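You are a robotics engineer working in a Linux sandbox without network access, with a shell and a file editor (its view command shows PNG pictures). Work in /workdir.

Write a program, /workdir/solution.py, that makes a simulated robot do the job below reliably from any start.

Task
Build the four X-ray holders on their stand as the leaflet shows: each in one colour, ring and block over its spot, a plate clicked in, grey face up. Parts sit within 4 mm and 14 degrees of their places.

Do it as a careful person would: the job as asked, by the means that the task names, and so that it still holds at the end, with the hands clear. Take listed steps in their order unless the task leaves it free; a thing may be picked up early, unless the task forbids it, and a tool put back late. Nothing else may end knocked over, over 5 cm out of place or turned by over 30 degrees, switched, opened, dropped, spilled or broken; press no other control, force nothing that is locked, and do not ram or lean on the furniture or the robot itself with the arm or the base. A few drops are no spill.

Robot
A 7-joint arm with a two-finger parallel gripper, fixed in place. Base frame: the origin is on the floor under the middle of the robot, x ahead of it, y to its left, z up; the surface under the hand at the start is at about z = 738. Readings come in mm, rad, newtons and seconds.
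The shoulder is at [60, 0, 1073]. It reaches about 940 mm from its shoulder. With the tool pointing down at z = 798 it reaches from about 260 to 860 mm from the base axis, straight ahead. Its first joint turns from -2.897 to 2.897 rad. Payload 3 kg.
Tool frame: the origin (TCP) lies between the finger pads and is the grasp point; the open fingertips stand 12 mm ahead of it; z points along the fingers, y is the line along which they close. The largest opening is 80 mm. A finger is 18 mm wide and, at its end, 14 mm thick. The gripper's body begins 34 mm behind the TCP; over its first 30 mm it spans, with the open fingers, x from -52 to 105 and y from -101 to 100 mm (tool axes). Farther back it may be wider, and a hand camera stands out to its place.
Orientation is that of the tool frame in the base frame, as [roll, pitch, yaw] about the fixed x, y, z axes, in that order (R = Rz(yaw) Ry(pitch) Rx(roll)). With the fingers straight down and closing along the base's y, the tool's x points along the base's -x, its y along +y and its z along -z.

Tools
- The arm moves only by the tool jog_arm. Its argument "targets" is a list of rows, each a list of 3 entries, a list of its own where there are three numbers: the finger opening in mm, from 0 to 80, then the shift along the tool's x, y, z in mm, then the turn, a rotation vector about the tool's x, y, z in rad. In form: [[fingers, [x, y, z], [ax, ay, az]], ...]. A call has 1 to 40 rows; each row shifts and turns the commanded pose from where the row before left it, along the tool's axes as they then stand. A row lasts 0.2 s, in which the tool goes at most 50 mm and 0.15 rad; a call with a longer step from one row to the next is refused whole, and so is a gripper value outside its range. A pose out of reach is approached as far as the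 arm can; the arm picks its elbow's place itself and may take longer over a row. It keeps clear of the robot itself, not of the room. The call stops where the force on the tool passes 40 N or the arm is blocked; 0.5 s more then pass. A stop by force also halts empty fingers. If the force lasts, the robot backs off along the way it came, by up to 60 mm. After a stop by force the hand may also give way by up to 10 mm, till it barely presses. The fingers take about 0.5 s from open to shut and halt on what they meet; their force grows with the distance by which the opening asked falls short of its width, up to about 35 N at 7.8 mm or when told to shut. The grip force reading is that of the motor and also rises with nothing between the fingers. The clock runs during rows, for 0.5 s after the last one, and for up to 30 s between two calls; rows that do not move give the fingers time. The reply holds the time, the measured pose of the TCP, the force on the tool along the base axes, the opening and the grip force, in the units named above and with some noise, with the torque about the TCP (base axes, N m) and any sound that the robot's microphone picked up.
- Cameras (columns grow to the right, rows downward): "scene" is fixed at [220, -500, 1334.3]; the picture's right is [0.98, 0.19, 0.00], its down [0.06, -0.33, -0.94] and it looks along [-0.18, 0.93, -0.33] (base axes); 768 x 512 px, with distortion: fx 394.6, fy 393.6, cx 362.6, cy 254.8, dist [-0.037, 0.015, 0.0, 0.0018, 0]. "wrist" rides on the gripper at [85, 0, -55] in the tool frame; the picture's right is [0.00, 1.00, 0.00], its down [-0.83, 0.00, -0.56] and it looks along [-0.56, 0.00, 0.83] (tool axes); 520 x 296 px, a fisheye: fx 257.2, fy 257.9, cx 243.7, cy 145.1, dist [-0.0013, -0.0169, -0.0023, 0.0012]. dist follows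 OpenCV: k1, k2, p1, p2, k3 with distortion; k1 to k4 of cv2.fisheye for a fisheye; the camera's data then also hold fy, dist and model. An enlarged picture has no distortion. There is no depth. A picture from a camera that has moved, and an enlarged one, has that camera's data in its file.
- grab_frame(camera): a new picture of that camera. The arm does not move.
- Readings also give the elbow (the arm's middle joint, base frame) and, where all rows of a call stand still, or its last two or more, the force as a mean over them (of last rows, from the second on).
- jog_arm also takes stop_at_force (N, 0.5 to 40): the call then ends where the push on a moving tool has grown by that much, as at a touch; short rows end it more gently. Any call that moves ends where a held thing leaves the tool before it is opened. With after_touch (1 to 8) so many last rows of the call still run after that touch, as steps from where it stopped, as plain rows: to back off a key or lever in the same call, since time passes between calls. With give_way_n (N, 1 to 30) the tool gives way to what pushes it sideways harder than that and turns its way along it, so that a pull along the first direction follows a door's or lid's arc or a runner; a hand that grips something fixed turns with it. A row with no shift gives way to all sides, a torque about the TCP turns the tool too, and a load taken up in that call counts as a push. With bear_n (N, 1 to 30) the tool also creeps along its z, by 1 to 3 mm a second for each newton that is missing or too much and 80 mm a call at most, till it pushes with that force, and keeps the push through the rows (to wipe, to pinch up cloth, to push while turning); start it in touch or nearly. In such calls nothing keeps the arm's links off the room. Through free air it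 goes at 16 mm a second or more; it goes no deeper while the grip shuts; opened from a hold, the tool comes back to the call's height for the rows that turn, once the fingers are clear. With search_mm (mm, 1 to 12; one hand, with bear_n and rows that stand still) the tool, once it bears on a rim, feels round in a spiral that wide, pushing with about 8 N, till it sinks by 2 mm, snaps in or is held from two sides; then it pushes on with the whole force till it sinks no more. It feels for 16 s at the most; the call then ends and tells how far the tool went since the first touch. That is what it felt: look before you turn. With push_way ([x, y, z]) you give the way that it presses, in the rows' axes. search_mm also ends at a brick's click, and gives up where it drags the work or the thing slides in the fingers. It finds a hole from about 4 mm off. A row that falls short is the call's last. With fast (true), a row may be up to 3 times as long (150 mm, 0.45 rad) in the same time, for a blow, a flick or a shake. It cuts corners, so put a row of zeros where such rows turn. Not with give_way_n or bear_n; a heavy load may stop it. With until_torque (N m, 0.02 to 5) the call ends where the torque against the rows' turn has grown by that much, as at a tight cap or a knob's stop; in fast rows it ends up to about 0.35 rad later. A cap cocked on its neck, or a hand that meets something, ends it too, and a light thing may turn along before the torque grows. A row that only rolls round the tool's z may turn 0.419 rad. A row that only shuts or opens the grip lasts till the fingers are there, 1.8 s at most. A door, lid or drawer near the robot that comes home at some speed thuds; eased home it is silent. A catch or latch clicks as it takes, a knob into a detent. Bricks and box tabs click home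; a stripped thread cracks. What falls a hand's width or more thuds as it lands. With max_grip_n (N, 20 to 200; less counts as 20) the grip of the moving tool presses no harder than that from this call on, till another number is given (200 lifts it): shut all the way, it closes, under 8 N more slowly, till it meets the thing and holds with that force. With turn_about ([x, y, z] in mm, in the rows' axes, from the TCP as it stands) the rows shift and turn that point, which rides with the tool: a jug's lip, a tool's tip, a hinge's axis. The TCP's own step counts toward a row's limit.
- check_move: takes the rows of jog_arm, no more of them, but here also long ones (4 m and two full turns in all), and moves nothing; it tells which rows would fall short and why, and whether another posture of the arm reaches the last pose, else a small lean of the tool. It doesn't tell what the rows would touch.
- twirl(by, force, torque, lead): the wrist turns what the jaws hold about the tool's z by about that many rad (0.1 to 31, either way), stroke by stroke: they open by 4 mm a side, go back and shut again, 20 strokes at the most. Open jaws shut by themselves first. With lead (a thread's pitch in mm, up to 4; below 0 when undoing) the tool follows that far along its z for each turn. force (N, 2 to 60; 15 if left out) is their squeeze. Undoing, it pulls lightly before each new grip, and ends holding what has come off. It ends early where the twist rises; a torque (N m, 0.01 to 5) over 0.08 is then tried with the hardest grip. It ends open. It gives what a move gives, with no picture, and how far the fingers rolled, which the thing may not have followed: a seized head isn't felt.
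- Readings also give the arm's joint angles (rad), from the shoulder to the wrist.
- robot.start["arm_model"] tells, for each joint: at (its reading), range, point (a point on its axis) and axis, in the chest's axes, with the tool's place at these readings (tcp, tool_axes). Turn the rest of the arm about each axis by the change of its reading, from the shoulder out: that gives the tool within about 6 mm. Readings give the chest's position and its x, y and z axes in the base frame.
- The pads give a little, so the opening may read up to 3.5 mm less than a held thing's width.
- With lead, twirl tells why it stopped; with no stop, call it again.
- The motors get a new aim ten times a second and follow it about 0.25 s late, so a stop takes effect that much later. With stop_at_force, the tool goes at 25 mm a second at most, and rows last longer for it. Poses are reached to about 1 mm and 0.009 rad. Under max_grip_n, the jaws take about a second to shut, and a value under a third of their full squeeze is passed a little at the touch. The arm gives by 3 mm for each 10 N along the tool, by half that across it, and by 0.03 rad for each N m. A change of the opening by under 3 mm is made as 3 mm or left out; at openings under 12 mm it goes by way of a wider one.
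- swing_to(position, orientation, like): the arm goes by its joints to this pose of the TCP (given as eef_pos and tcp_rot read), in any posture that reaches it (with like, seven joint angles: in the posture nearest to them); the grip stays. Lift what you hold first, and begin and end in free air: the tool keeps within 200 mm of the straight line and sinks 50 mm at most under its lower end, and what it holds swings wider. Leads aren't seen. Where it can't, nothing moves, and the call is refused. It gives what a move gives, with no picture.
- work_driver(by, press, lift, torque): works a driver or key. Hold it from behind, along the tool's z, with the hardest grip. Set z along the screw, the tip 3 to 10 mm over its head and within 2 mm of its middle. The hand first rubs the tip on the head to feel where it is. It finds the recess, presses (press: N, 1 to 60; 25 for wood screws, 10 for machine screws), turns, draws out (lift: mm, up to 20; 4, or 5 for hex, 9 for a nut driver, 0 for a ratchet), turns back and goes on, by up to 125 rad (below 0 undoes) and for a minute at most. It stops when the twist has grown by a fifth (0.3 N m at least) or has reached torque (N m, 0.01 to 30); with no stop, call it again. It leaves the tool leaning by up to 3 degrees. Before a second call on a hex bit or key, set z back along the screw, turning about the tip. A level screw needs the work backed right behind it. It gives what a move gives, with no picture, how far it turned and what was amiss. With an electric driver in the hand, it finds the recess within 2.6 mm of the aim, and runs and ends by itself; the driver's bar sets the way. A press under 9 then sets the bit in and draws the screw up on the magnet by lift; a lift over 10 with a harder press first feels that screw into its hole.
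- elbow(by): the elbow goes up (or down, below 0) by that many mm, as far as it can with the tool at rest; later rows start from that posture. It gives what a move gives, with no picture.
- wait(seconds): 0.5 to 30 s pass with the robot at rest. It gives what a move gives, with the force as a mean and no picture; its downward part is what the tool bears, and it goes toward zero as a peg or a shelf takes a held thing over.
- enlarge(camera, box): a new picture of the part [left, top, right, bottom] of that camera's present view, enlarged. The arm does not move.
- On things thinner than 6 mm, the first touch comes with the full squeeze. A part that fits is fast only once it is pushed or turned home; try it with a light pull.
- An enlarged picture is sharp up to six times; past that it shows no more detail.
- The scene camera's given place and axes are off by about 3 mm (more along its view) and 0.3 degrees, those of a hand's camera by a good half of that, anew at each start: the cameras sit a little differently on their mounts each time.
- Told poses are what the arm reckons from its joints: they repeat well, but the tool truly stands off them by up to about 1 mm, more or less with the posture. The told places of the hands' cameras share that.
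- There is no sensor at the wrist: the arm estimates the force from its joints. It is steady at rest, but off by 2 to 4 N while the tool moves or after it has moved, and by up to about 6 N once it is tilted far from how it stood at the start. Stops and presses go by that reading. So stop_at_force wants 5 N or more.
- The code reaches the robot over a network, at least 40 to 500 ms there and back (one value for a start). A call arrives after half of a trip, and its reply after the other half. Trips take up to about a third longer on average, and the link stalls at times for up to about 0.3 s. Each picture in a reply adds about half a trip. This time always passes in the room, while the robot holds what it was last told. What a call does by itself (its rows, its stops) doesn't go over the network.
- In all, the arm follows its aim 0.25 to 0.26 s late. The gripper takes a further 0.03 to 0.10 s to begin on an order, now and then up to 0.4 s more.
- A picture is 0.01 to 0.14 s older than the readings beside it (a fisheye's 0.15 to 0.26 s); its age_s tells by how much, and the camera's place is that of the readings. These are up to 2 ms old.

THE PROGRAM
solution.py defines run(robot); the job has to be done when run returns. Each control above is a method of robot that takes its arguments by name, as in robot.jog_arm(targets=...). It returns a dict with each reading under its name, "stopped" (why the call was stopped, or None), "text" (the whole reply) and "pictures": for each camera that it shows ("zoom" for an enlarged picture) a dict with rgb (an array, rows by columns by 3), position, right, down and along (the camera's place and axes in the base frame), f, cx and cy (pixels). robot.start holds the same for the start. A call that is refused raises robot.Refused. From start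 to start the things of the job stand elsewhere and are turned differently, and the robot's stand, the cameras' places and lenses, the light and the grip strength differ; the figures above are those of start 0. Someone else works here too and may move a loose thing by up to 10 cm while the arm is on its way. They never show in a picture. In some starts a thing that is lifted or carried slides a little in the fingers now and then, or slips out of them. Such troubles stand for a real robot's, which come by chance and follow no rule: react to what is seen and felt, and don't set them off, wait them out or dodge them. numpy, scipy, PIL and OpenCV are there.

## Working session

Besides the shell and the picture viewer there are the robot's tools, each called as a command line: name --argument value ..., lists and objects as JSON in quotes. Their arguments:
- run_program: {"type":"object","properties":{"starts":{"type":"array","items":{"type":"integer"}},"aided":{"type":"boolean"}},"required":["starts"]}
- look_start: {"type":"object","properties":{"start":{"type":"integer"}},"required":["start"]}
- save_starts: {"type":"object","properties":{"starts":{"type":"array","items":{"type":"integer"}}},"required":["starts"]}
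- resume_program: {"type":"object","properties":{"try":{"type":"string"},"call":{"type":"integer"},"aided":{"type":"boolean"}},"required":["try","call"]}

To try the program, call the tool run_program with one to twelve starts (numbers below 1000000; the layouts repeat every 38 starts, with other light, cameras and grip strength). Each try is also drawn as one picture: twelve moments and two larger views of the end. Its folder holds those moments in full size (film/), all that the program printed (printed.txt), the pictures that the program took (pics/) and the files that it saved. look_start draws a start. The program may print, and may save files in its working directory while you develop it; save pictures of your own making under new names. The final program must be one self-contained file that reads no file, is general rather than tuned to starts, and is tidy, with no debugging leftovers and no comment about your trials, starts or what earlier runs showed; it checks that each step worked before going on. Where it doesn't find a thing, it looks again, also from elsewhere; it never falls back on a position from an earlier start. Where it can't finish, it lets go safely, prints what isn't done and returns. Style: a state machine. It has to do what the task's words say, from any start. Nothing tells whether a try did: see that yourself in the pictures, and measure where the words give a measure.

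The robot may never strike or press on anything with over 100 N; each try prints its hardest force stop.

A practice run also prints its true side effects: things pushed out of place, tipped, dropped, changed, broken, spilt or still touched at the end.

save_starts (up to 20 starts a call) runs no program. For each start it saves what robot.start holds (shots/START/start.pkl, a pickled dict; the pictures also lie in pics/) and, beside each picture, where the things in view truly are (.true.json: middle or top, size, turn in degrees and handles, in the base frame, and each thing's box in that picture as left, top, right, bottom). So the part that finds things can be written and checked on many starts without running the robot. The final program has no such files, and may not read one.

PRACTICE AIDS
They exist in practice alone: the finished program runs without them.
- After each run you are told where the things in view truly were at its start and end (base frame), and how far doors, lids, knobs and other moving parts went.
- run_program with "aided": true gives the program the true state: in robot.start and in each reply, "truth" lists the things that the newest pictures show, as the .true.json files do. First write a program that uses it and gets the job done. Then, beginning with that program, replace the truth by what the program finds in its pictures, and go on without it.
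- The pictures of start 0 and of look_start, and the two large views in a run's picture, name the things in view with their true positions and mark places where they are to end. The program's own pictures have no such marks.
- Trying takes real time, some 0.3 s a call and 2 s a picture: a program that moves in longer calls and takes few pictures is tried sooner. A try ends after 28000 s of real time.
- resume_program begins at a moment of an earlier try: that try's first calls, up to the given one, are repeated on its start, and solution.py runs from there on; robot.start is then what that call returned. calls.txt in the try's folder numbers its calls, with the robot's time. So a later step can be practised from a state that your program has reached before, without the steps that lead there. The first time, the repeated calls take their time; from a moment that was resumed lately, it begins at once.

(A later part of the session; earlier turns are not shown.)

```bash
cd /workdir && cat src/30_vision.py src/32_fit.py
```

```text
# ---------------------------------------------------------------- pictures

HUES = {"teal": (180, 26), "orange": (26, 26), "purple": (272, 28), "green": (128, 27)}
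MOUNT = np.array([[0, -0.8268, -0.5625, 84.2], [1, 0, 0, 0], [0, -0.5625, 0.8268, -55], [0, 0, 0, 1]])
CAMERA_SLOPE = angle(MOUNT[:3, 2], Z)


def sample(image, uv):
    """The image at pixel places of any shape; 0 outside it."""
    flat = np.asarray(uv, np.float32).reshape(-1, 2)
    grid = np.vstack([flat, np.zeros((1000 - len(flat) % 1000, 2), np.float32)]).reshape(-1, 1000, 2)
    values = cv2.remap(image, grid, None, cv2.INTER_LINEAR).reshape(-1, *image.shape[2:])
    return values[:len(flat)].reshape(*np.shape(uv)[:-1], *image.shape[2:])


class Lens:
    """Maps between the hand camera's own axes and its pixels."""

    def __init__(self, data):
        self.focal = np.array([data["f"], data.get("fy", data["f"])], float)
        self.centre = np.array([data["cx"], data["cy"]], float)
        self.size = np.array(data["rgb"].shape[1::-1])
        self.bend = np.r_[np.array(data["dist"])[::-1], 1] if data.get("model") == "fisheye" else None

    def pixels(self, points):
        xy, depth = points[..., :2], points[..., 2:]
        if self.bend is None:
            return xy / np.maximum(depth, 1e-3) * self.focal + self.centre
        off = norm(xy, axis=-1, keepdims=True) + 1e-9
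        ray = np.arctan2(off, depth)
        return xy / off * ray * np.polyval(self.bend, np.minimum(ray, 1.5) ** 2) * self.focal + self.centre

    def rays(self, uv):
        xy = (np.asarray(uv, float) - self.centre) / self.focal
        if self.bend is not None:
            ray = bent = norm(xy, axis=-1, keepdims=True) + 1e-9
            for _ in range(5):
                ray = bent / np.polyval(self.bend, ray ** 2)
            xy = xy / bent * np.tan(np.minimum(ray, 1.5))
        return unit(np.concatenate([xy, np.ones_like(xy[..., :1])], -1))

    def shows(self, uv, border=0):
        return ((uv >= border) & (uv <= self.size - 1 - border)).all(-1)


class Picture:
    """A picture of the hand camera, with the pose of the tool when it was taken."""

    def __init__(self, data, frame, mount, white):
        self.lens = Lens(data)
        told = shift(*data["position"])
        told[:3, :3] = Rotation.from_matrix(np.c_[data["right"], data["down"], data["along"]]).as_matrix()
        self.tool = frame @ told @ inv(MOUNT)
        self.set_mount(mount)
        self.rgb = cv2.GaussianBlur(data["rgb"].astype(np.float32), (0, 0), 0.8) / np.float32(white)
        self.hand, self.hiders = [], []
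        self.maps = {}

    def set_mount(self, mount):
        self.pose = self.tool @ mount
        self.eye = self.pose[:3, 3]

    def pixels(self, points):
        return self.lens.pixels((np.asarray(points, float) - self.eye) @ self.pose[:3, :3])

    def rays(self, uv):
        return self.lens.rays(uv) @ self.pose[:3, :3].T

    def at_height(self, uv, z):
        rays = self.rays(uv)
        return self.eye + rays * (z - self.eye[2]) / np.minimum(rays[..., 2:], -1e-3)

    def likeness(self, colour):
        """For each pixel, how much it looks like that colour, from 0 to 1."""
        if colour not in self.maps:
            hue, saturation, value = cv2.split(cv2.cvtColor(self.rgb, cv2.COLOR_RGB2HSV))
            strength = saturation * value / (value + 15)
            if colour in HUES:
                middle, width = HUES[colour]
                off = np.abs((hue - middle + 180) % 360 - 180)
                like = np.clip((width - off) / 10 + 0.5, 0, 1) * np.clip((strength - 0.15) / 0.16, 0, 1)
            else:
                like = np.clip((0.36 - strength) / 0.12, 0, 1)
            self.maps[colour] = like
        return self.maps[colour]


class Edges:
    """Where the outline of a body at a guessed pose really lies in a picture."""

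    def __init__(self, picture, shape, colour, pose, reach, hiders):
        self.picture, self.colour = picture, colour
        points, out = shape.outline(place(inv(pose), picture.eye))
        world, beside = place(pose, points), place(pose, points + 0.5 * out)
        seen = picture.lens.shows(picture.pixels(world), 4)
        seen &= ~hidden(hiders, picture.eye, np.vstack([world, beside])).reshape(2, -1).any(0)
        self.points, world, beside = points[seen], world[seen], beside[seen]
        uv = picture.pixels(world)
        along = picture.pixels(world + np.cross(unit(world - picture.eye), beside - world)) - uv
        across = picture.pixels(beside) - uv
        self.normals = unit(along[:, ::-1] * [1, -1])
        self.normals *= np.sign((self.normals * across).sum(1, keepdims=True))
        self.scale = 2 * np.median(norm(across, axis=1)) if len(uv) else 1.0
        self.uv, self.found = self.search(uv, colour, int(np.clip(reach * self.scale, 3, 60)))

    def search(self, uv, colour, reach):
        steps = np.arange(-reach - 3, reach + 4)
        lines = uv[:, None] + steps[:, None] * self.normals[:, None]
        side = (self.normals[:, ::-1] * [1, -1])[:, None]
        rgb = sum(sample(self.picture.rgb, lines + k * side) for k in (-1.5, 0, 1.5)) / 3
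        like = sample(self.picture.likeness(colour), lines)
        slope = norm(rgb[:, 2:] - rgb[:, :-2], axis=2)
        before, here, after = slope[:, 1:-3], slope[:, 2:-2], slope[:, 3:-1]
        inner, outer, light = like[:, :-6], like[:, 6:], rgb.mean(2) + 10
        if colour in HUES:
            score = np.clip(inner - 0.7 * outer, 0, 1) * here / (here + 6)
        elif colour == "light":
            score = inner * np.clip(1.6 - 2 * light[:, 6:] / light[:, :-6], 0, 1) * here / (here + 10)
        elif colour == "dark":
            score = inner * np.clip(3.8 - 4 * light[:, :-6] / light[:, 6:], 0, 1) * here / (here + 4)
        else:
            score = here / (here + 12)
        inside = self.picture.lens.shows(lines)
        score = score * (here >= before) * (here > after) * inside[:, :-6] * inside[:, 6:]
        best = (score / (1 + 2 * (steps[3:-3] / reach) ** 2)).argmax(1)
        a, b, c, score = (v[np.arange(len(uv)), best] for v in (before, here, after, score))
        offset = best - reach + np.clip(0.5 * (a - c) / (a - 2 * b + c - 1e-6), -0.5, 0.5)
        return uv + offset[:, None] * self.normals, np.where(score > 0.16, score, 0)

    def errors(self, pose, camera_step=None):
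        """The distances in mm from the outline at that pose to the edges."""
        camera = self.picture.pose if camera_step is None else self.picture.pose @ camera_step
        uv = self.picture.lens.pixels(place(inv(camera) @ pose, self.points))
        return ((uv - self.uv) * self.normals).sum(1) / self.scale


def solve(errors, weights, spread, offset, width):
    """A robust least-squares step. The unknowns stand at offset from a guess that is good to spread."""
    size = np.minimum(spread, 1) * 1e-3
    base = errors(0 * size)
    slopes = np.stack([(errors(step) - base) / step.sum() for step in np.diag(size)], 1)
    step = 0 * size
    for _ in range(5):
        w = weights / (1 + ((base + slopes @ step) / width) ** 2) ** 2 / (0.3 + width) ** 2
        step = -np.linalg.solve(slopes.T * w @ slopes + np.diag(spread ** -2.0),
                                slopes.T * w @ base + offset * spread ** -2.0)
    return step


Fit = namedtuple("Fit", "pose share length")
NO_FIT = Fit(None, 0, np.inf)
WIDE, NARROW = (7, 5, 3.5, 2.5, 1.5, 1, 0.7), (2.5, 1.5, 1, 0.7, 0.5)
POSSIBLE, LIKELY, SURE = 0.5, 0.62, 0.85


def merit(found):
    """The length of outline that was matched, less what was not."""
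    return found.length * (2.5 * found.share - 1.5)


def trace(pictures, looks, pose, reach):
    return [Edges(picture, shape, colour, pose, reach,
                  picture.hiders + [(other, pose) for other, _ in looks if other is not shape])
            for picture in pictures for shape, colour in looks]


def trust(edges):
    return np.concatenate([0.2 * e.found * min(1, e.scale / 3) ** 2 for e in edges])


def judge(edges, pose):
    """How much of the outline in view lies on an edge, with each colour counting alike."""
    good = {}
    for e in edges:
        good.setdefault(e.colour, []).extend((e.found > 0) & (np.abs(e.errors(pose)) < 0.4 + 0.7 / e.scale))
    return Fit(pose, np.mean([sum(on) / max(len(on), 20) for on in good.values()]), sum(map(len, good.values())))


def fit(pictures, looks, pose, spread, reaches=WIDE, frame=None):
    """Fits a body's outline to the pictures. Its pose may be off by spread along and about frame's axes."""
    frame = pose @ shift(*looks[0][0].middle) if frame is None else frame
    within, offset = inv(frame) @ pose, np.zeros(6)

    def errors(step):
        moved = frame @ nudge(offset + step) @ within
        return np.concatenate([e.errors(moved) for e in edges])

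    for reach in reaches:
        edges = trace(pictures, looks, pose, reach)
        offset += solve(errors, trust(edges), np.array(spread, float), offset, reach / 2)
        pose = frame @ nudge(offset) @ within
    return judge(edges, pose)


def fit_mount(pictures, looks, pose):
    """Fits the level stand and the camera's true place on the hand to pictures from all sides."""
    spread, offset = np.array([20, 20, 20, 0.001, 0.001, 0.1, 2, 2, 2.5, 0.004, 0.004, 0.004]), np.zeros(12)

    def errors(step):
        stand, camera = pose @ nudge((offset + step)[:6]), inv(nudge(offset[6:])) @ nudge((offset + step)[6:])
        return np.concatenate([e.errors(stand, camera) for e in edges])

    for reach in WIDE:
        edges = trace(pictures, looks, pose @ nudge(offset[:6]), reach)
        offset += solve(errors, trust(edges), spread, offset, reach / 2)
        for picture in pictures:
            picture.set_mount(MOUNT @ nudge(offset[6:]))
    return judge(edges, pose @ nudge(offset[:6])), MOUNT @ nudge(offset[6:])


# ---------------------------------------------------------------- searching the pictures

def plane_grid(frame, half, cell):
    """A square grid of points in the frame's x-y plane."""
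    x, y = np.meshgrid(*[np.arange(-round(half / cell), round(half / cell) + 1) * cell] * 2)
    return place(frame, np.stack([x, y, 0 * x], -1))


def guess_stand(picture, height):
    """The stand's pose and its colours from left to right, by the row of four spots."""
    cell = 4.0
    grid = plane_grid(shift(*picture.at_height(picture.lens.centre, height)), 500, cell)
    off = norm(plane_grid(np.eye(4), 36, cell), axis=-1)
    spot, round_it = off < SPOT_RADIUS - 3, (off > SPOT_RADIUS + 4) & (off < 37)
    kernel = np.float32(spot / spot.sum() - round_it / round_it.sum())
    maps = {c: cv2.filter2D(sample(picture.likeness(c), picture.pixels(grid)), -1, kernel) for c in HUES}
    peaks = []
    for score in maps.values():
        rows, columns = np.nonzero((score > 0.3) & (score >= cv2.dilate(score, np.ones((9, 9)))))
        peaks += list(grid[rows, columns])
    best, guess = 1.6, None
    for (a, b), (i, j) in itertools.product(itertools.permutations(peaks, 2), itertools.combinations(SOCKETS_X, 2)):
        if abs(norm(b - a) / (j - i) - 1) > 0.15 or np.cross(b - a, a)[2] < 0:
            continue
        spots = np.array([a + (b - a) * (x - i) / (j - i) for x in SOCKETS_X])
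        scores = {c: sample(score, (spots - grid[0, 0])[:, :2] / cell) for c, score in maps.items()}
        for colours in itertools.permutations(HUES):
            total = sum(scores[c][k] for k, c in enumerate(colours))
            if total > best:
                middle = picture.eye + (spots.mean(0) - picture.eye) * (j - i) / norm(b - a)
                pose = shift(*middle) @ tip_onto(X, unit(b - a)) @ shift(0, -SPOT_Y, -STAND_Z)
                best, guess = total, (pose, colours)
    return guess


def cover(picture, bodies):
    """The pixels that the bodies take up."""
    mask = np.zeros(picture.rgb.shape[:2], np.uint8)
    for shape, pose in bodies:
        for piece in shape.pieces:
            uv = picture.pixels(place(pose, piece))
            if np.abs(uv).max() < 1e4:
                cv2.fillConvexPoly(mask, cv2.convexHull(uv.round().astype(np.int32)), 1)
    return cv2.dilate(mask, np.ones((5, 5), np.uint8)) > 0


def on_bench(points):
    """Whether points lie over the open part of the bench."""
    x, y, z = np.moveaxis(points, -1, 0)
    behind = ((np.abs(x - 22) < 215) & (y > 75 + 0.5 * z)) | ((x < -250) & (y > 80))
    return (np.abs(x) < WALL_X) & (y > -345) & (y < 340) & ~behind


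def blobs(picture, colour, known, areas):
    """The middles of the patches of a colour that no known body explains, if they lie on the ground."""
    mask = np.uint8((picture.likeness(colour) > 0.5) & ~known)
    count, labels = cv2.connectedComponents(cv2.dilate(mask, np.ones((5, 5), np.uint8)))
    sizes = np.bincount(labels[mask > 0], minlength=count)
    for label in np.argsort(-sizes)[:8]:
        if sizes[label] > 20:
            uv = np.argwhere((labels == label) & (mask > 0)).mean(0)[::-1]
            point = picture.at_height(uv, ground(picture.at_height(uv, 7)) + 7)
            rays = picture.rays([uv, uv + [1, 0], uv + [0, 1]])
            area = sizes[label] * norm(np.cross(*(rays[1:] - rays[0]))) * norm(point - picture.eye) ** 2
            if on_bench(point) and areas[0] < area < areas[1]:
                yield point


def guess_by_shape(picture, part, known, point):
    """The poses near a point in which a ring or block best fills the patch of its colour."""
    cell, kind = 2.0, part.kind
    facing = shift(*point) @ tip_onto(Z, unit(point - picture.eye))
    half = round((kind.solid.radius + 4) / cell)
    grid = plane_grid(facing, half * cell + 40, cell)
    worth = np.where(known, 0, 2 * picture.likeness(part.colour) - 1).astype(np.float32)
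    seen = sample(worth, picture.pixels(grid))
    downs = [(down, 1.1) for down in kind.rests + [-Z]] + [(down, 1.0) for down in sphere(70)]
    guesses = []
    for down, favour in downs:
        lying = tip_onto(down, -Z) @ shift(*-kind.solid.middle)
        for yaw in rad(np.arange(0, 360, 15)):
            pose = turn(Z * yaw) @ lying
            columns, rows = ((place(pose, kind.fine) @ facing[:3, :2]) / cell + half).round().astype(int).T
            shadow = np.zeros((2 * half + 1,) * 2, np.float32)
            shadow[rows, columns] = 1
            shadow *= cv2.blur(shadow, (3, 3)) ** 3
            _, score, _, (column, row) = cv2.minMaxLoc(cv2.matchTemplate(seen, shadow, cv2.TM_CCORR))
            guesses.append((score * favour, shift(*grid[row + half, column + half]) @ pose))
    guesses.sort(key=lambda guess: -guess[0])
    chosen = []
    for score, pose in guesses[:80]:
        if score > max(25, 0.7 * guesses[0][0]) and all(apart(pose, other)[1] > 24 for other in chosen):
            chosen.append(pose)
    return chosen[:8]


def guess_lying_arm(picture, collar):
    """The poses of an arm with its collar at that point, by the straight edges of its shaft."""
    along = np.r_[np.arange(4, 38, 2.0), np.arange(58, 122, 2.0)] - 47.4
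    guesses = []
    for slope, yaw in itertools.product(rad([-3.5, -14, 8, 20, 35, 55]), rad(np.arange(0, 360, 1.0))):
        way = np.array([np.cos(yaw) * np.cos(slope), np.sin(yaw) * np.cos(slope), np.sin(slope)])
        across = unit(np.cross(way, collar - picture.eye))
        strips = collar + along[:, None, None] * way + np.array([-3.8, -1, 1, 3.8])[:, None] * across
        light = np.log(sample(picture.rgb, picture.pixels(strips)).mean(-1) + 10)
        contrast = np.minimum(np.abs(light[:, 1:3] - light[:, :1]), np.abs(light[:, 1:3] - light[:, 3:])).max(1)
        score = np.minimum(contrast, 0.15).mean() - 0.01 * abs(slope + 0.06)
        guesses.append((score, shift(*collar) @ tip_onto(Z, way) @ shift(z=-47.4)))
    chosen = []
    for score, pose in sorted(guesses, key=lambda guess: -guess[0])[:60]:
        if all(angle(pose[:3, 2], other[:3, 2]) > 10 for other in chosen):
            chosen.append(square_up(pose))
    return chosen[:5]


def square_up(pose):
    """An arm's pose rolled so that its sides are upright, as the fingers will take them."""
    pose = pose.copy()
    pose[:3, 0] = unit(np.cross(Z, pose[:3, 2]))
    pose[:3, 1] = np.cross(pose[:3, 2], pose[:3, 0])
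    return pose


def guess_plates(picture, known):
    """Yields the possible poses for each four-cornered patch that may be a plate's light face or dark back."""
    light, patches = picture.rgb.mean(2), []
    for level, side in itertools.product(np.geomspace(10, 220, 36), (1, -1)):
        mask = np.uint8((side * (light - level) > 0) & ~known)
        for contour in cv2.findContours(mask, cv2.RETR_LIST, cv2.CHAIN_APPROX_NONE)[0]:
            if -1e5 < cv2.contourArea(contour, oriented=True) < -120:
                patches.append(square_patch(picture.rays(contour[:, 0])) + (side,))
    taken = []
    for misfit, facing, stretch, side in sorted(patches, key=lambda patch: patch[0] - 0.05 * patch[3]):
        if misfit > 0.12 or any(angle(facing[:3, 2], other) < 2.5 for other in taken):
            continue
        poses = []
        for axes, lean in itertools.product((stretch, stretch[:, ::-1] * [1, -1]), (1, -1)):
            axes = axes / ((11.9, 16.9) if side > 0 else (16.3, 21.3))
            _, (scale, least), (_, slant) = np.linalg.svd(axes)
            x, y = np.vstack([axes / scale, lean * np.sqrt(1 - (least / scale) ** 2) * slant]).T * [[1], [-side]]
            pose = shift(z=1 / scale)
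            pose[:3, :3] = np.c_[x, y, np.cross(x, y)]
            pose = shift(*picture.eye) @ facing @ pose
            if on_bench(pose[:3, 3]) and -60 < pose[2, 3] < 190:
                level = about(pose[:3, 3], tip_onto(pose[:3, 2], side * Z)) @ pose
                poses += [pose, grounded(picture, PLATE, pose), grounded(picture, PLATE, level)]
        if poses:
            taken.append(facing[:3, 2])
            yield poses


def square_patch(rays):
    """For the rays to a patch's outline: how unlike a slanted square it is, axes that face it, and its half sides."""
    facing = tip_onto(Z, unit(rays.mean(0)))
    flat = rays @ facing[:3, :2] / (rays @ facing[:3, 2:3])
    moments = cv2.moments(np.float32(1000 * flat))
    area, x, y, xx, xy, yy = (moments[name] for name in ("m00", "m10", "m01", "mu20", "mu11", "mu02"))
    middle, stretch = np.array([x, y]) / area / 1000, np.linalg.cholesky(np.array([[xx, xy], [xy, yy]]) * 3 / area) / 1000
    square = (flat - middle) @ inv(stretch).T
    askew = turn(Z * np.angle(-np.mean((square @ [1, 1j]) ** 4)) / 4)[:2, :2]
    misfit = np.abs(np.abs(square @ askew).max(1) - 1).mean() * 2
    return misfit, facing @ tip_onto(Z, unit(np.r_[middle, 1])), stretch @ askew


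def grounded(picture, kind, pose):
    """The pose, slid along the line of sight till the part touches the ground."""
    sight = unit(place(pose, kind.solid.middle) - picture.eye)
    for _ in range(2):
        points = place(pose, kind.solid.corners)
        pose = shift(*sight * (points[:, 2] - ground(points)).min() / max(-sight[2], 0.2)) @ pose
    return pose


def ranged(pictures, eye, part, pose):
    """The pose, slid along the line of sight from the eye to where the pictures show the part's colour."""
    shape, colour = part.looks(pose)[0]
    if colour not in HUES:
        return pose
    steps = np.outer(np.arange(-180, 31, 3), unit(place(pose, shape.middle) - eye))
    points = place(pose, shape.points[::3]) + steps[:, None]
    scores = sum(sample(picture.likeness(colour), picture.pixels(points)).mean(1) for picture in pictures)
    return shift(*steps[(scores - norm(steps, axis=1) / 1000).argmax()]) @ pose


def guesses(picture, part):
    """Yields lists of poses that the picture suggests for a loose part, the usual places first."""
    kind, known = part.kind, cover(picture, picture.hiders)
    if kind is ARM:
        yield [shift(*cup) for cup in ARM_CUPS]
        for point in blobs(picture, part.colour, known, (60, 330)):
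            yield guess_lying_arm(picture, point)
    elif kind is PLATE:
        taken = [pose for shape, pose in picture.hiders if shape is kind.solid]
        yield [shift(*rest + 10.4 * Z) for rest in PLATE_RESTS if all(norm(pose[:3, 3] - rest) > 25 for pose in taken)]
        yield from guess_plates(picture, cover(picture, [(kind.solid, pose) for pose in taken]))
    else:
        for point in blobs(picture, part.colour, known, (250, 6000)):
            yield [grounded(picture, kind, pose) for pose in guess_by_shape(picture, part, known, point)]


def fit_loose(pictures, part, pose):
    return fit(pictures, part.looks(pose), pose, part.kind.slack)


def fit_seated(pictures, part):
    seat = part.seat()
    return fit(pictures, part.looks(seat), seat, part.kind.play, (3.5,) + NARROW, seat)


def fit_again(picture, part, pose):
    """Refines a pose that has been measured before."""
    return fit([picture], part.looks(pose), pose, (0.6, 0.6, 0.3, 0.008, 0.008, 0.008), NARROW)


def sightings(picture, part):
    """Yields fits of a loose part at the places where the picture seems to show it."""
    for poses in guesses(picture, part):
        fits = sorted((fit_loose([picture], part, pose) for pose in poses), key=merit, reverse=True)
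        for k, found in enumerate(fits):
            if found.share > POSSIBLE and all(sum(apart(found.pose, other.pose)) > 12 for other in fits[:k]):
                yield found




def finds(pictures, part):
    """Yields fits of a loose part to all the pictures, from the places where one of them seems to show it."""
    for picture in pictures:
        for seen in sightings(picture, part):
            yield fit_loose(pictures, part, ranged(pictures, picture.eye, part, seen.pose))


def best_of(fits, enough):
    """The best of the fits, of which no more are made once one matches well enough."""
    best = NO_FIT
    for found in fits:
        best = max(best, found, key=merit)
        if best.share > enough:
            break
    return best
```

```bash
cd /workdir && cat src/40_arm.py src/50_plan.py
```

```text
# ---------------------------------------------------------------- the robot

LINKS = np.array([[60, 0, 1073], [0, 0, 0], [0, 0, 316], [82.5, 0, 0], [-82.5, 0, 384], [0, 0, 0], [-88, 0, 207.0]])
JOINTS_LOW = np.array([-2.7, -1.6, -1.2, 0.72, -2.0, -0.42, -3.52])
JOINTS_HIGH = np.array([2.7, 1.6, 1.2, 2.9, 2.0, 3.0, 1.95])
SURFACE_Z = 738.0
POINTING_DOWN = turn(Y * np.pi)


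class Setback(Exception):
    """A step did not go as planned."""


def forward(joints):
    """For rows of joint angles: the tool's poses, and the joints' places and axes (base frame)."""
    count = len(joints)
    poses, places, axes = np.tile(np.eye(4), (count, 1, 1)), [], []
    for k, link in enumerate(LINKS):
        i, j, axis = (2, 0, 1) if k % 2 else (0, 1, 2)
        step = np.tile(shift(*link), (count, 1, 1))
        step[:, i, i] = step[:, j, j] = np.cos(joints[:, k])
        step[:, j, i], step[:, i, j] = np.sin(joints[:, k]), -np.sin(joints[:, k])
        poses = poses @ step
        places.append(poses[:, :3, 3])
        axes.append(poses[:, :3, axis])
    return poses, np.stack(places, 1), np.stack(axes, 1)


def postures(goals):
    """Joint angles with a raised elbow for tool poses (base frame), and which of them are in easy reach."""
    wrist = goals[:, :3, 3] - 207 * goals[:, :3, 2] - LINKS[0]
    heading = np.arctan2(wrist[:, 1], wrist[:, 0])
    yaw = np.arctan2(-goals[:, 0, 1] - goals[:, 1, 0], goals[:, 1, 1] - goals[:, 0, 0])
    joints = np.tile([0, 0.5, 0, 1.7, 0, 0.95, 0], (len(goals), 1))
    joints[:, 0], joints[:, 6] = heading, (heading - yaw + 1.25 * np.pi) % (2 * np.pi) - 1.25 * np.pi
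    for pull in [0.4] * 22 + [0] * 4:
        poses, places, axes = forward(joints)
        turns = Rotation.from_matrix(goals[:, :3, :3] @ poses[:, :3, :3].swapaxes(1, 2)).as_rotvec()
        error = np.c_[(goals - poses)[:, :3, 3] / 400, turns]
        slopes = np.concatenate([np.cross(axes, places[:, -1:] - places) / 400, axes], 2)
        beyond = joints - np.clip(joints, JOINTS_LOW + 0.15, JOINTS_HIGH - 0.15)
        wish = -pull * (joints * [0, 0, 1, 0, 0.5, 0, 0] + 3 * beyond)
        rest = error - np.einsum("nj,njk->nk", wish, slopes)
        step = wish + (slopes @ np.linalg.solve(slopes.swapaxes(1, 2) @ slopes + 1e-3 * np.eye(6), rest[..., None]))[..., 0]
        joints = joints + step * np.minimum(1, 0.4 / (np.abs(step).max(1, keepdims=True) + 1e-9))
    return joints, (np.abs(error).max(1) < 1e-3) & ((joints > JOINTS_LOW) & (joints < JOINTS_HIGH)).all(1)


class Hand:
    """The robot's hand and its camera, moved by poses in the working frame."""

    def __init__(self, robot):
        self.robot = robot
        self.frame, self.mount, self.white = np.eye(4), MOUNT, np.ones(3)
        self.lens = None
        self.clicked = False
        self.read(robot.start)
        self.aim, self.opening, self.steady = self.pose, min(self.width, 80.0), True

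    def work_in(self, frame):
        change = inv(frame) @ self.frame
        self.frame, self.pose, self.aim = frame, change @ self.pose, change @ self.aim

    def read(self, reply):
        pose = shift(*reply["eef_pos"])
        pose[:3, :3] = Rotation.from_euler("xyz", reply["tcp_rot"]).as_matrix()
        self.pose = inv(self.frame) @ pose
        self.joints = np.array(reply["joint angles"], float)
        self.width = reply["width"]
        self.push = reply.get("mean force", reply["force"])[2]
        self.clicked |= any(sound in str(reply.get("heard")) for sound in ("snap", "click"))

    def call(self, control, **arguments):
        """Runs a control that moves; tells whether it ran to its end."""
        try:
            reply = getattr(self.robot, control)(**arguments)
        except self.robot.Refused as refusal:
            raise Setback(f"{control} was refused: {refusal}") from None
        self.read(reply)
        return not reply["stopped"] and "out of reach" not in reply["text"]

    def move(self, goal, speed=200, rest=0, **options):
        """Goes straight to a pose at about that speed in mm/s; tells whether it got there unstopped."""
        length, degrees = apart(self.aim, goal)
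        count = int(max(1, np.ceil(length / (0.2 * speed)), np.ceil(degrees / 7)))
        way = [between(self.aim, goal, k / count) for k in range(count + 1)] + [goal] * rest
        steps = [twist(inv(a) @ b).round(6).tolist() for a, b in zip(way, way[1:])]
        rows = [[float(self.opening), step[:3], step[3:]] for step in steps]
        arrived = all(self.call("jog_arm", targets=rows[k:k + 40], **options) for k in range(0, len(rows), 40))
        self.aim, self.steady = goal if arrived else self.pose, arrived and rest >= 2
        return arrived

    def go(self, goal, speed=200, rest=0, **options):
        """A move through free air."""
        if not self.move(goal, speed, rest, **options):
            raise Setback("the arm stopped on its way")
        length, degrees = apart(self.pose, goal)
        if length > 2 or degrees > 1:
            self.aim = self.pose

    def creep(self, goal, point):
        """Sinks to a pose in steps; each takes out the sideways error that is left at a point in tool axes."""
        for left in (4.5, 3, 1.5, 0):
            error = place(goal, point) - place(self.pose, point)
            self.go(shift(*error * [0.8, 0.8, 1] + left * Z) @ self.aim, 50, rest=1)

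    def sink(self, depth, force, speed):
        """Goes straight down by that depth, or till the push has grown by that force."""
        return self.move(shift(z=-depth) @ self.aim, speed, rest=1, stop_at_force=force)

    def bear_down(self, force, is_home):
        """Pushes down step by step till is_home() or till the push reaches that force, then eases off."""
        for _ in range(24):
            if is_home() or self.push > force or not self.move(shift(z=-2.5) @ self.aim, rest=1):
                break
        home = is_home()
        self.move(shift(z=self.pose[2, 3] - self.aim[2, 3]) @ self.aim, 50)
        return home

    def swing(self, goal, joints, halvings=3):
        """Goes to a pose by turning all joints evenly; a way that is refused is tried in two halves."""
        base = self.frame @ goal
        try:
            arrived = self.call("swing_to", position=base[:3, 3].tolist(), like=joints.tolist(),
                                orientation=Rotation.from_matrix(base[:3, :3]).as_euler("xyz").tolist())
        except Setback:
            if not halvings:
                raise
            halfway = (self.joints + joints) / 2
            self.swing(inv(self.frame) @ forward(halfway[None])[0][0], halfway, halvings - 1)
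            return self.swing(goal, joints, halvings - 1)
        self.aim, self.steady = goal if arrived else self.pose, False
        if not arrived:
            raise Setback("the arm stopped on its way")

    def grip(self, opening, **options):
        self.opening = opening
        self.move(self.aim, rest=2, **options)

    def reaches(self, poses):
        return postures(self.frame @ np.reshape(poses, (-1, 4, 4)))

    def shoulder(self):
        return place(inv(self.frame), LINKS[0])

    def outward(self, point):
        """The level direction from the robot's shoulder to a point."""
        return unit((point - self.shoulder()) * [1, 1, 0])

    def bodies(self, tool):
        """The fingers and the palm as they stand now."""
        fingers = [(FINGER, tool @ turn(Z * a) @ shift(y=self.width / 2 - 0.7)) for a in (0, np.pi)]
        return fingers + [(PALM, tool)]

    def photo(self, points=None):
        """A picture of the whole view, or an enlarged one of the part that holds the points."""
        if not self.steady:
            self.steady = self.call("wait", seconds=0.5)
        if points is None:
            data = self.robot.grab_frame(camera="wrist")["pictures"]["wrist"]
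            self.lens = Lens(data)
            rgb = data["rgb"].reshape(-1, 3).astype(float)
            rgb = rgb[(rgb.min(1) > 40) & (rgb.max(1) < 250)]
            self.white = np.median(rgb / rgb.mean(1, keepdims=True), axis=0) if len(rgb) else self.white
        else:
            uv = np.clip(self.lens.pixels(place(inv(self.pose @ self.mount), points)), 0, self.lens.size)
            half = np.minimum(max(np.ptp(uv, axis=0).max() / 2, 42), self.lens.size / 2)
            middle = np.clip((uv.min(0) + uv.max(0)) / 2, half, self.lens.size - half)
            window = np.r_[middle - half, middle + half].astype(int).tolist()
            data = self.robot.enlarge(camera="wrist", box=window)["pictures"]["zoom"]
        picture = Picture(data, inv(self.frame), self.mount, self.white)
        picture.hand = picture.hiders = self.bodies(picture.tool)
        return picture


# ---------------------------------------------------------------- planning the moves

FINGER_SKIN, PALM_SKIN = np.vstack([FINGER.corners, skin(FINGER.pieces, 6)]), np.vstack([PALM.corners, skin(PALM.pieces, 16)])
NO_LOAD = np.zeros((0, 3))
STANDOFF, TOP_HEIGHT = 45.0, 390
JOINT_LEVERS = (700, 600, 600, 400, 250, 250, 120)
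Pick = namedtuple("Pick", "cost grasp pose opening")
Tumble = namedtuple("Tumble", "cost down landing drop")


def up(pose, height):
    return shift(z=height) @ pose


def tilt(tool):
    return angle(tool[..., :3, 2], -Z)


def finger_points(opening):
    points = FINGER_SKIN + Y * opening / 2
    return np.vstack([points, points * [1, -1, 1]])


class Room:
    """The free space among the fixed things and those parts whose places are known."""

    def __init__(self, hand, parts):
        self.hand = hand
        points = np.vstack([FIXED_POINTS] + [place(part.pose, part.kind.coarse) for part in parts])
        self.points = points[points[:, 2] > ground(points) + 0.7]
        self.bodies = [(FIXTURES, np.eye(4))] + [(part.kind.solid, part.pose) for part in parts]
        self.tree = cKDTree(self.points)

    def around(self, points):
        """The points' distance from the nearest thing."""
        return self.tree.query(points, distance_upper_bound=90)[0].min(initial=90)

    def for_hand(self, tool, opening, load=NO_LOAD):
        """The clearance of the hand and its load. Fingertips may brush the ground; the palm keeps off."""
        near = place(inv(tool), self.points)
        near = near[((near > [-80, -130, -300]) & (near < [140, 130, 40])).all(1)]
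        fingers, palm, load = (place(tool, points) for points in (finger_points(opening), PALM_SKIN, load))
        return min(finger_room(near[np.abs(near[:, 0]) < 40], opening), PALM.distance(near).min(initial=99) - 3,
                   (fingers[:, 2] - ground(fingers, 1)).min() + 1.8, (palm[:, 2] - ground(palm, 8)).min() - 3,
                   WALL_X - np.abs(palm[:, 0]).max(), self.around(load), (load[:, 2] - ground(load)).min(initial=99))

    def open_above(self, tool, opening, margin):
        """Whether the hand can come straight down to a pose with that clearance."""
        return all(self.for_hand(up(tool, height), opening) > margin for height in range(0, 141, 20))

    def open_between(self, first, last, load):
        """Whether the hand keeps clear while the joints turn evenly from one posture to another."""
        shares = np.linspace(0, 1, 2 + int(norm((last - first) * JOINT_LEVERS) / 12))
        way = inv(self.hand.frame) @ forward(first + np.outer(shares, last - first))[0]
        return all(self.for_hand(pose, self.hand.width, load) > 15 for pose in way)

    def travel(self, goal, opening, load=NO_LOAD):
        """Takes the hand up, across and down to a pose, by the lowest way that is clear."""
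        hand = self.hand
        for height in range(0, TOP_HEIGHT + 1, 30):
            start, end = (up(pose, max(0, height - pose[2, 3])) for pose in (hand.aim, goal))
            first, last = hand.reaches([start, end])[0]
            if start[2, 3] > hand.aim[2, 3]:
                if height < TOP_HEIGHT and not self.open_between(first, last, load):
                    continue
                hand.go(start)
            if self.open_between(hand.joints, last, load):
                break
        hand.swing(end, last)
        hand.opening = opening
        hand.go(goal, rest=3)

    def viewpoint(self, point, heading, slope, distance, hiders):
        """A clear tool pose that sees the point from about that heading and slope off the vertical (degrees)."""
        options = sorted(itertools.product(range(-120, 121, 20), (0, -12, 12, -24, 24), (0, 50, 100, 180)),
                         key=lambda option: abs(option[0]) + abs(option[1]) + option[2] / 3)
        poses = []
        for swerve, dip, farther in options:
            pose = turn(Z * rad(heading + swerve)) @ turn(Y * rad(CAMERA_SLOPE - slope - dip)) @ POINTING_DOWN
            poses.append(shift(*(point - place(pose @ MOUNT, Z * (distance + farther)))) @ pose)
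        blind = None
        for pose, easy in zip(poses, self.hand.reaches(poses)[1]):
            if easy and self.open_above(pose, 80, 20):
                if not hidden(hiders, place(pose, MOUNT[:3, 3]), point[None]).any():
                    return pose
                blind = pose if blind is None else blind
        if blind is None:
            raise Setback("there is no place to look from")
        return blind

    def picks(self, kind, lying, grasps, margin):
        """Yields the ways in which the hand can take a part that lies at that pose, the likeliest first."""
        options = [(grasp, lying @ symmetry) for symmetry in kind.symmetries for grasp in grasps]
        tools = np.array([pose @ grasp.tool for grasp, pose in options]).reshape(-1, 4, 4)
        upright = np.nonzero(tilt(tools) < 75)[0]
        if not len(upright):
            return
        joints, easy = self.hand.reaches(tools[upright])
        easy &= self.hand.reaches(up(tools[upright] @ shift(z=-STANDOFF), 130))[1]
        costs = [options[k][0].cost + 0.1 * tilt(tools[k]) + abs(q[6] + 0.8) for k, q in zip(upright, joints)]
        for cost, k in sorted(zip(np.array(costs)[easy], upright[easy])):
            (grasp, pose), tool = options[k], tools[k]
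            best, shut = None, self.for_hand(tool, grasp.width + 2)
            for gap in (14, 9, 5):
                opening, room = min(grasp.width + gap, 80), shut
                for back in (0, 6, 14, 24, 35):
                    room = min(room, self.for_hand(tool @ shift(z=-back), opening)) if room > margin else room
                pick = Pick(cost + 2 * max(0, 4 - room) + 0.6 * (14 - gap), grasp, pose, opening)
                if room > margin and (best is None or pick.cost < best.cost):
                    best = pick
            if best and self.open_above(tool @ shift(z=-STANDOFF), best.opening, 4):
                yield best

    def mounting(self, part, grasps):
        """Those of the grasps by which the hand can bring the part into its seat."""
        tools = part.seat() @ np.array([grasp.tool for grasp in grasps])
        low, high = up(tools, part.kind.release), up(tools, part.kind.lead + 22)
        easy = self.hand.reaches(low)[1] & self.hand.reaches(high)[1]
        return [grasp for grasp, tool, ok in zip(grasps, low, easy) if ok and self.open_above(tool, grasp.width + 10, 1)]

    def lay_down_pose(self, kind, grasp, next_grasps):
        """A pose for the held part over a clear place of the mat, from which it can be taken better."""
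        tool, tumble = grasp.tool, best_tumble(kind, grasp)
        held = tip_onto(tumble.down, -Z) @ shift(*-kind.solid.middle)
        landed = tip_onto(held[:3, :3] @ tumble.landing, -Z) @ held
        held, landed = (up(pose, drop - place(pose, kind.solid.corners)[:, 2].min())
                        for pose, drop in ((held, tumble.drop), (landed, 0)))
        spots = [np.array([x, y, 0.0]) for x in range(-290, 291, 20) for y in range(-230, 0, 20)]
        spots = sorted((spot for spot in spots if ground(spot, 45) == 0), key=lambda spot: (
            0.03 * norm(spot - self.hand.pose[:3, 3]) + 0.08 * norm(spot - self.hand.shoulder())
            - min(self.around([spot + 10 * Z]), kind.solid.radius + 20)))
        for spot in spots[:16]:
            places = [shift(*spot) @ turn(Z * yaw) for yaw in rad(np.arange(0, 360, 20))]
            places.sort(key=lambda at: angle((at @ landed)[:3, :3] @ kind.back, self.hand.outward(spot)))
            for at, easy in zip(places, self.hand.reaches(np.array(places) @ held @ tool)[1]):
                points = place(at @ held, kind.coarse)
                if not easy or ground(points, -3).any() or ground(points, 10).any() or self.around(points) < 10:
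                    continue
                if all(self.open_above(at @ held @ tool @ shift(z=-back), grasp.width + 10, 1.2) for back in (0, 20, STANDOFF)) and (
                        angle(tumble.landing, kind.bottom) > 25 or any(self.picks(kind, at @ landed, next_grasps, 1.5))):
                    return at @ held
        return None


def best_tumble(kind, grasp):
    """How to let go of a part that is held like that, so that it settles as near to upright as it can."""
    level = np.nonzero(kind.downs @ grasp.tool[:3, 2] > 0.3)[0]
    downs, landings, finger = kind.downs[level], kind.landings[level], FINGER.corners + Y * (grasp.width / 2 + 5)
    body, fingers, palm = ((downs @ points.T).max(1) for points in (
        kind.solid.corners, place(grasp.tool, np.vstack([finger, finger * [1, -1, 1]])), place(grasp.tool, PALM.corners)))
    drops = np.maximum(0, np.maximum(fingers, palm + 6) - body)
    costs = (3 * angle(landings, kind.bottom) + 0.7 * angle(downs, landings) + 300 * kind.doubts[level]
             + 1.5 * drops + 0.3 * angle(downs, grasp.tool[:3, 2]))
    k = costs.argmin()
    return Tumble(costs[k], downs[k], landings[k], drops[k])
```

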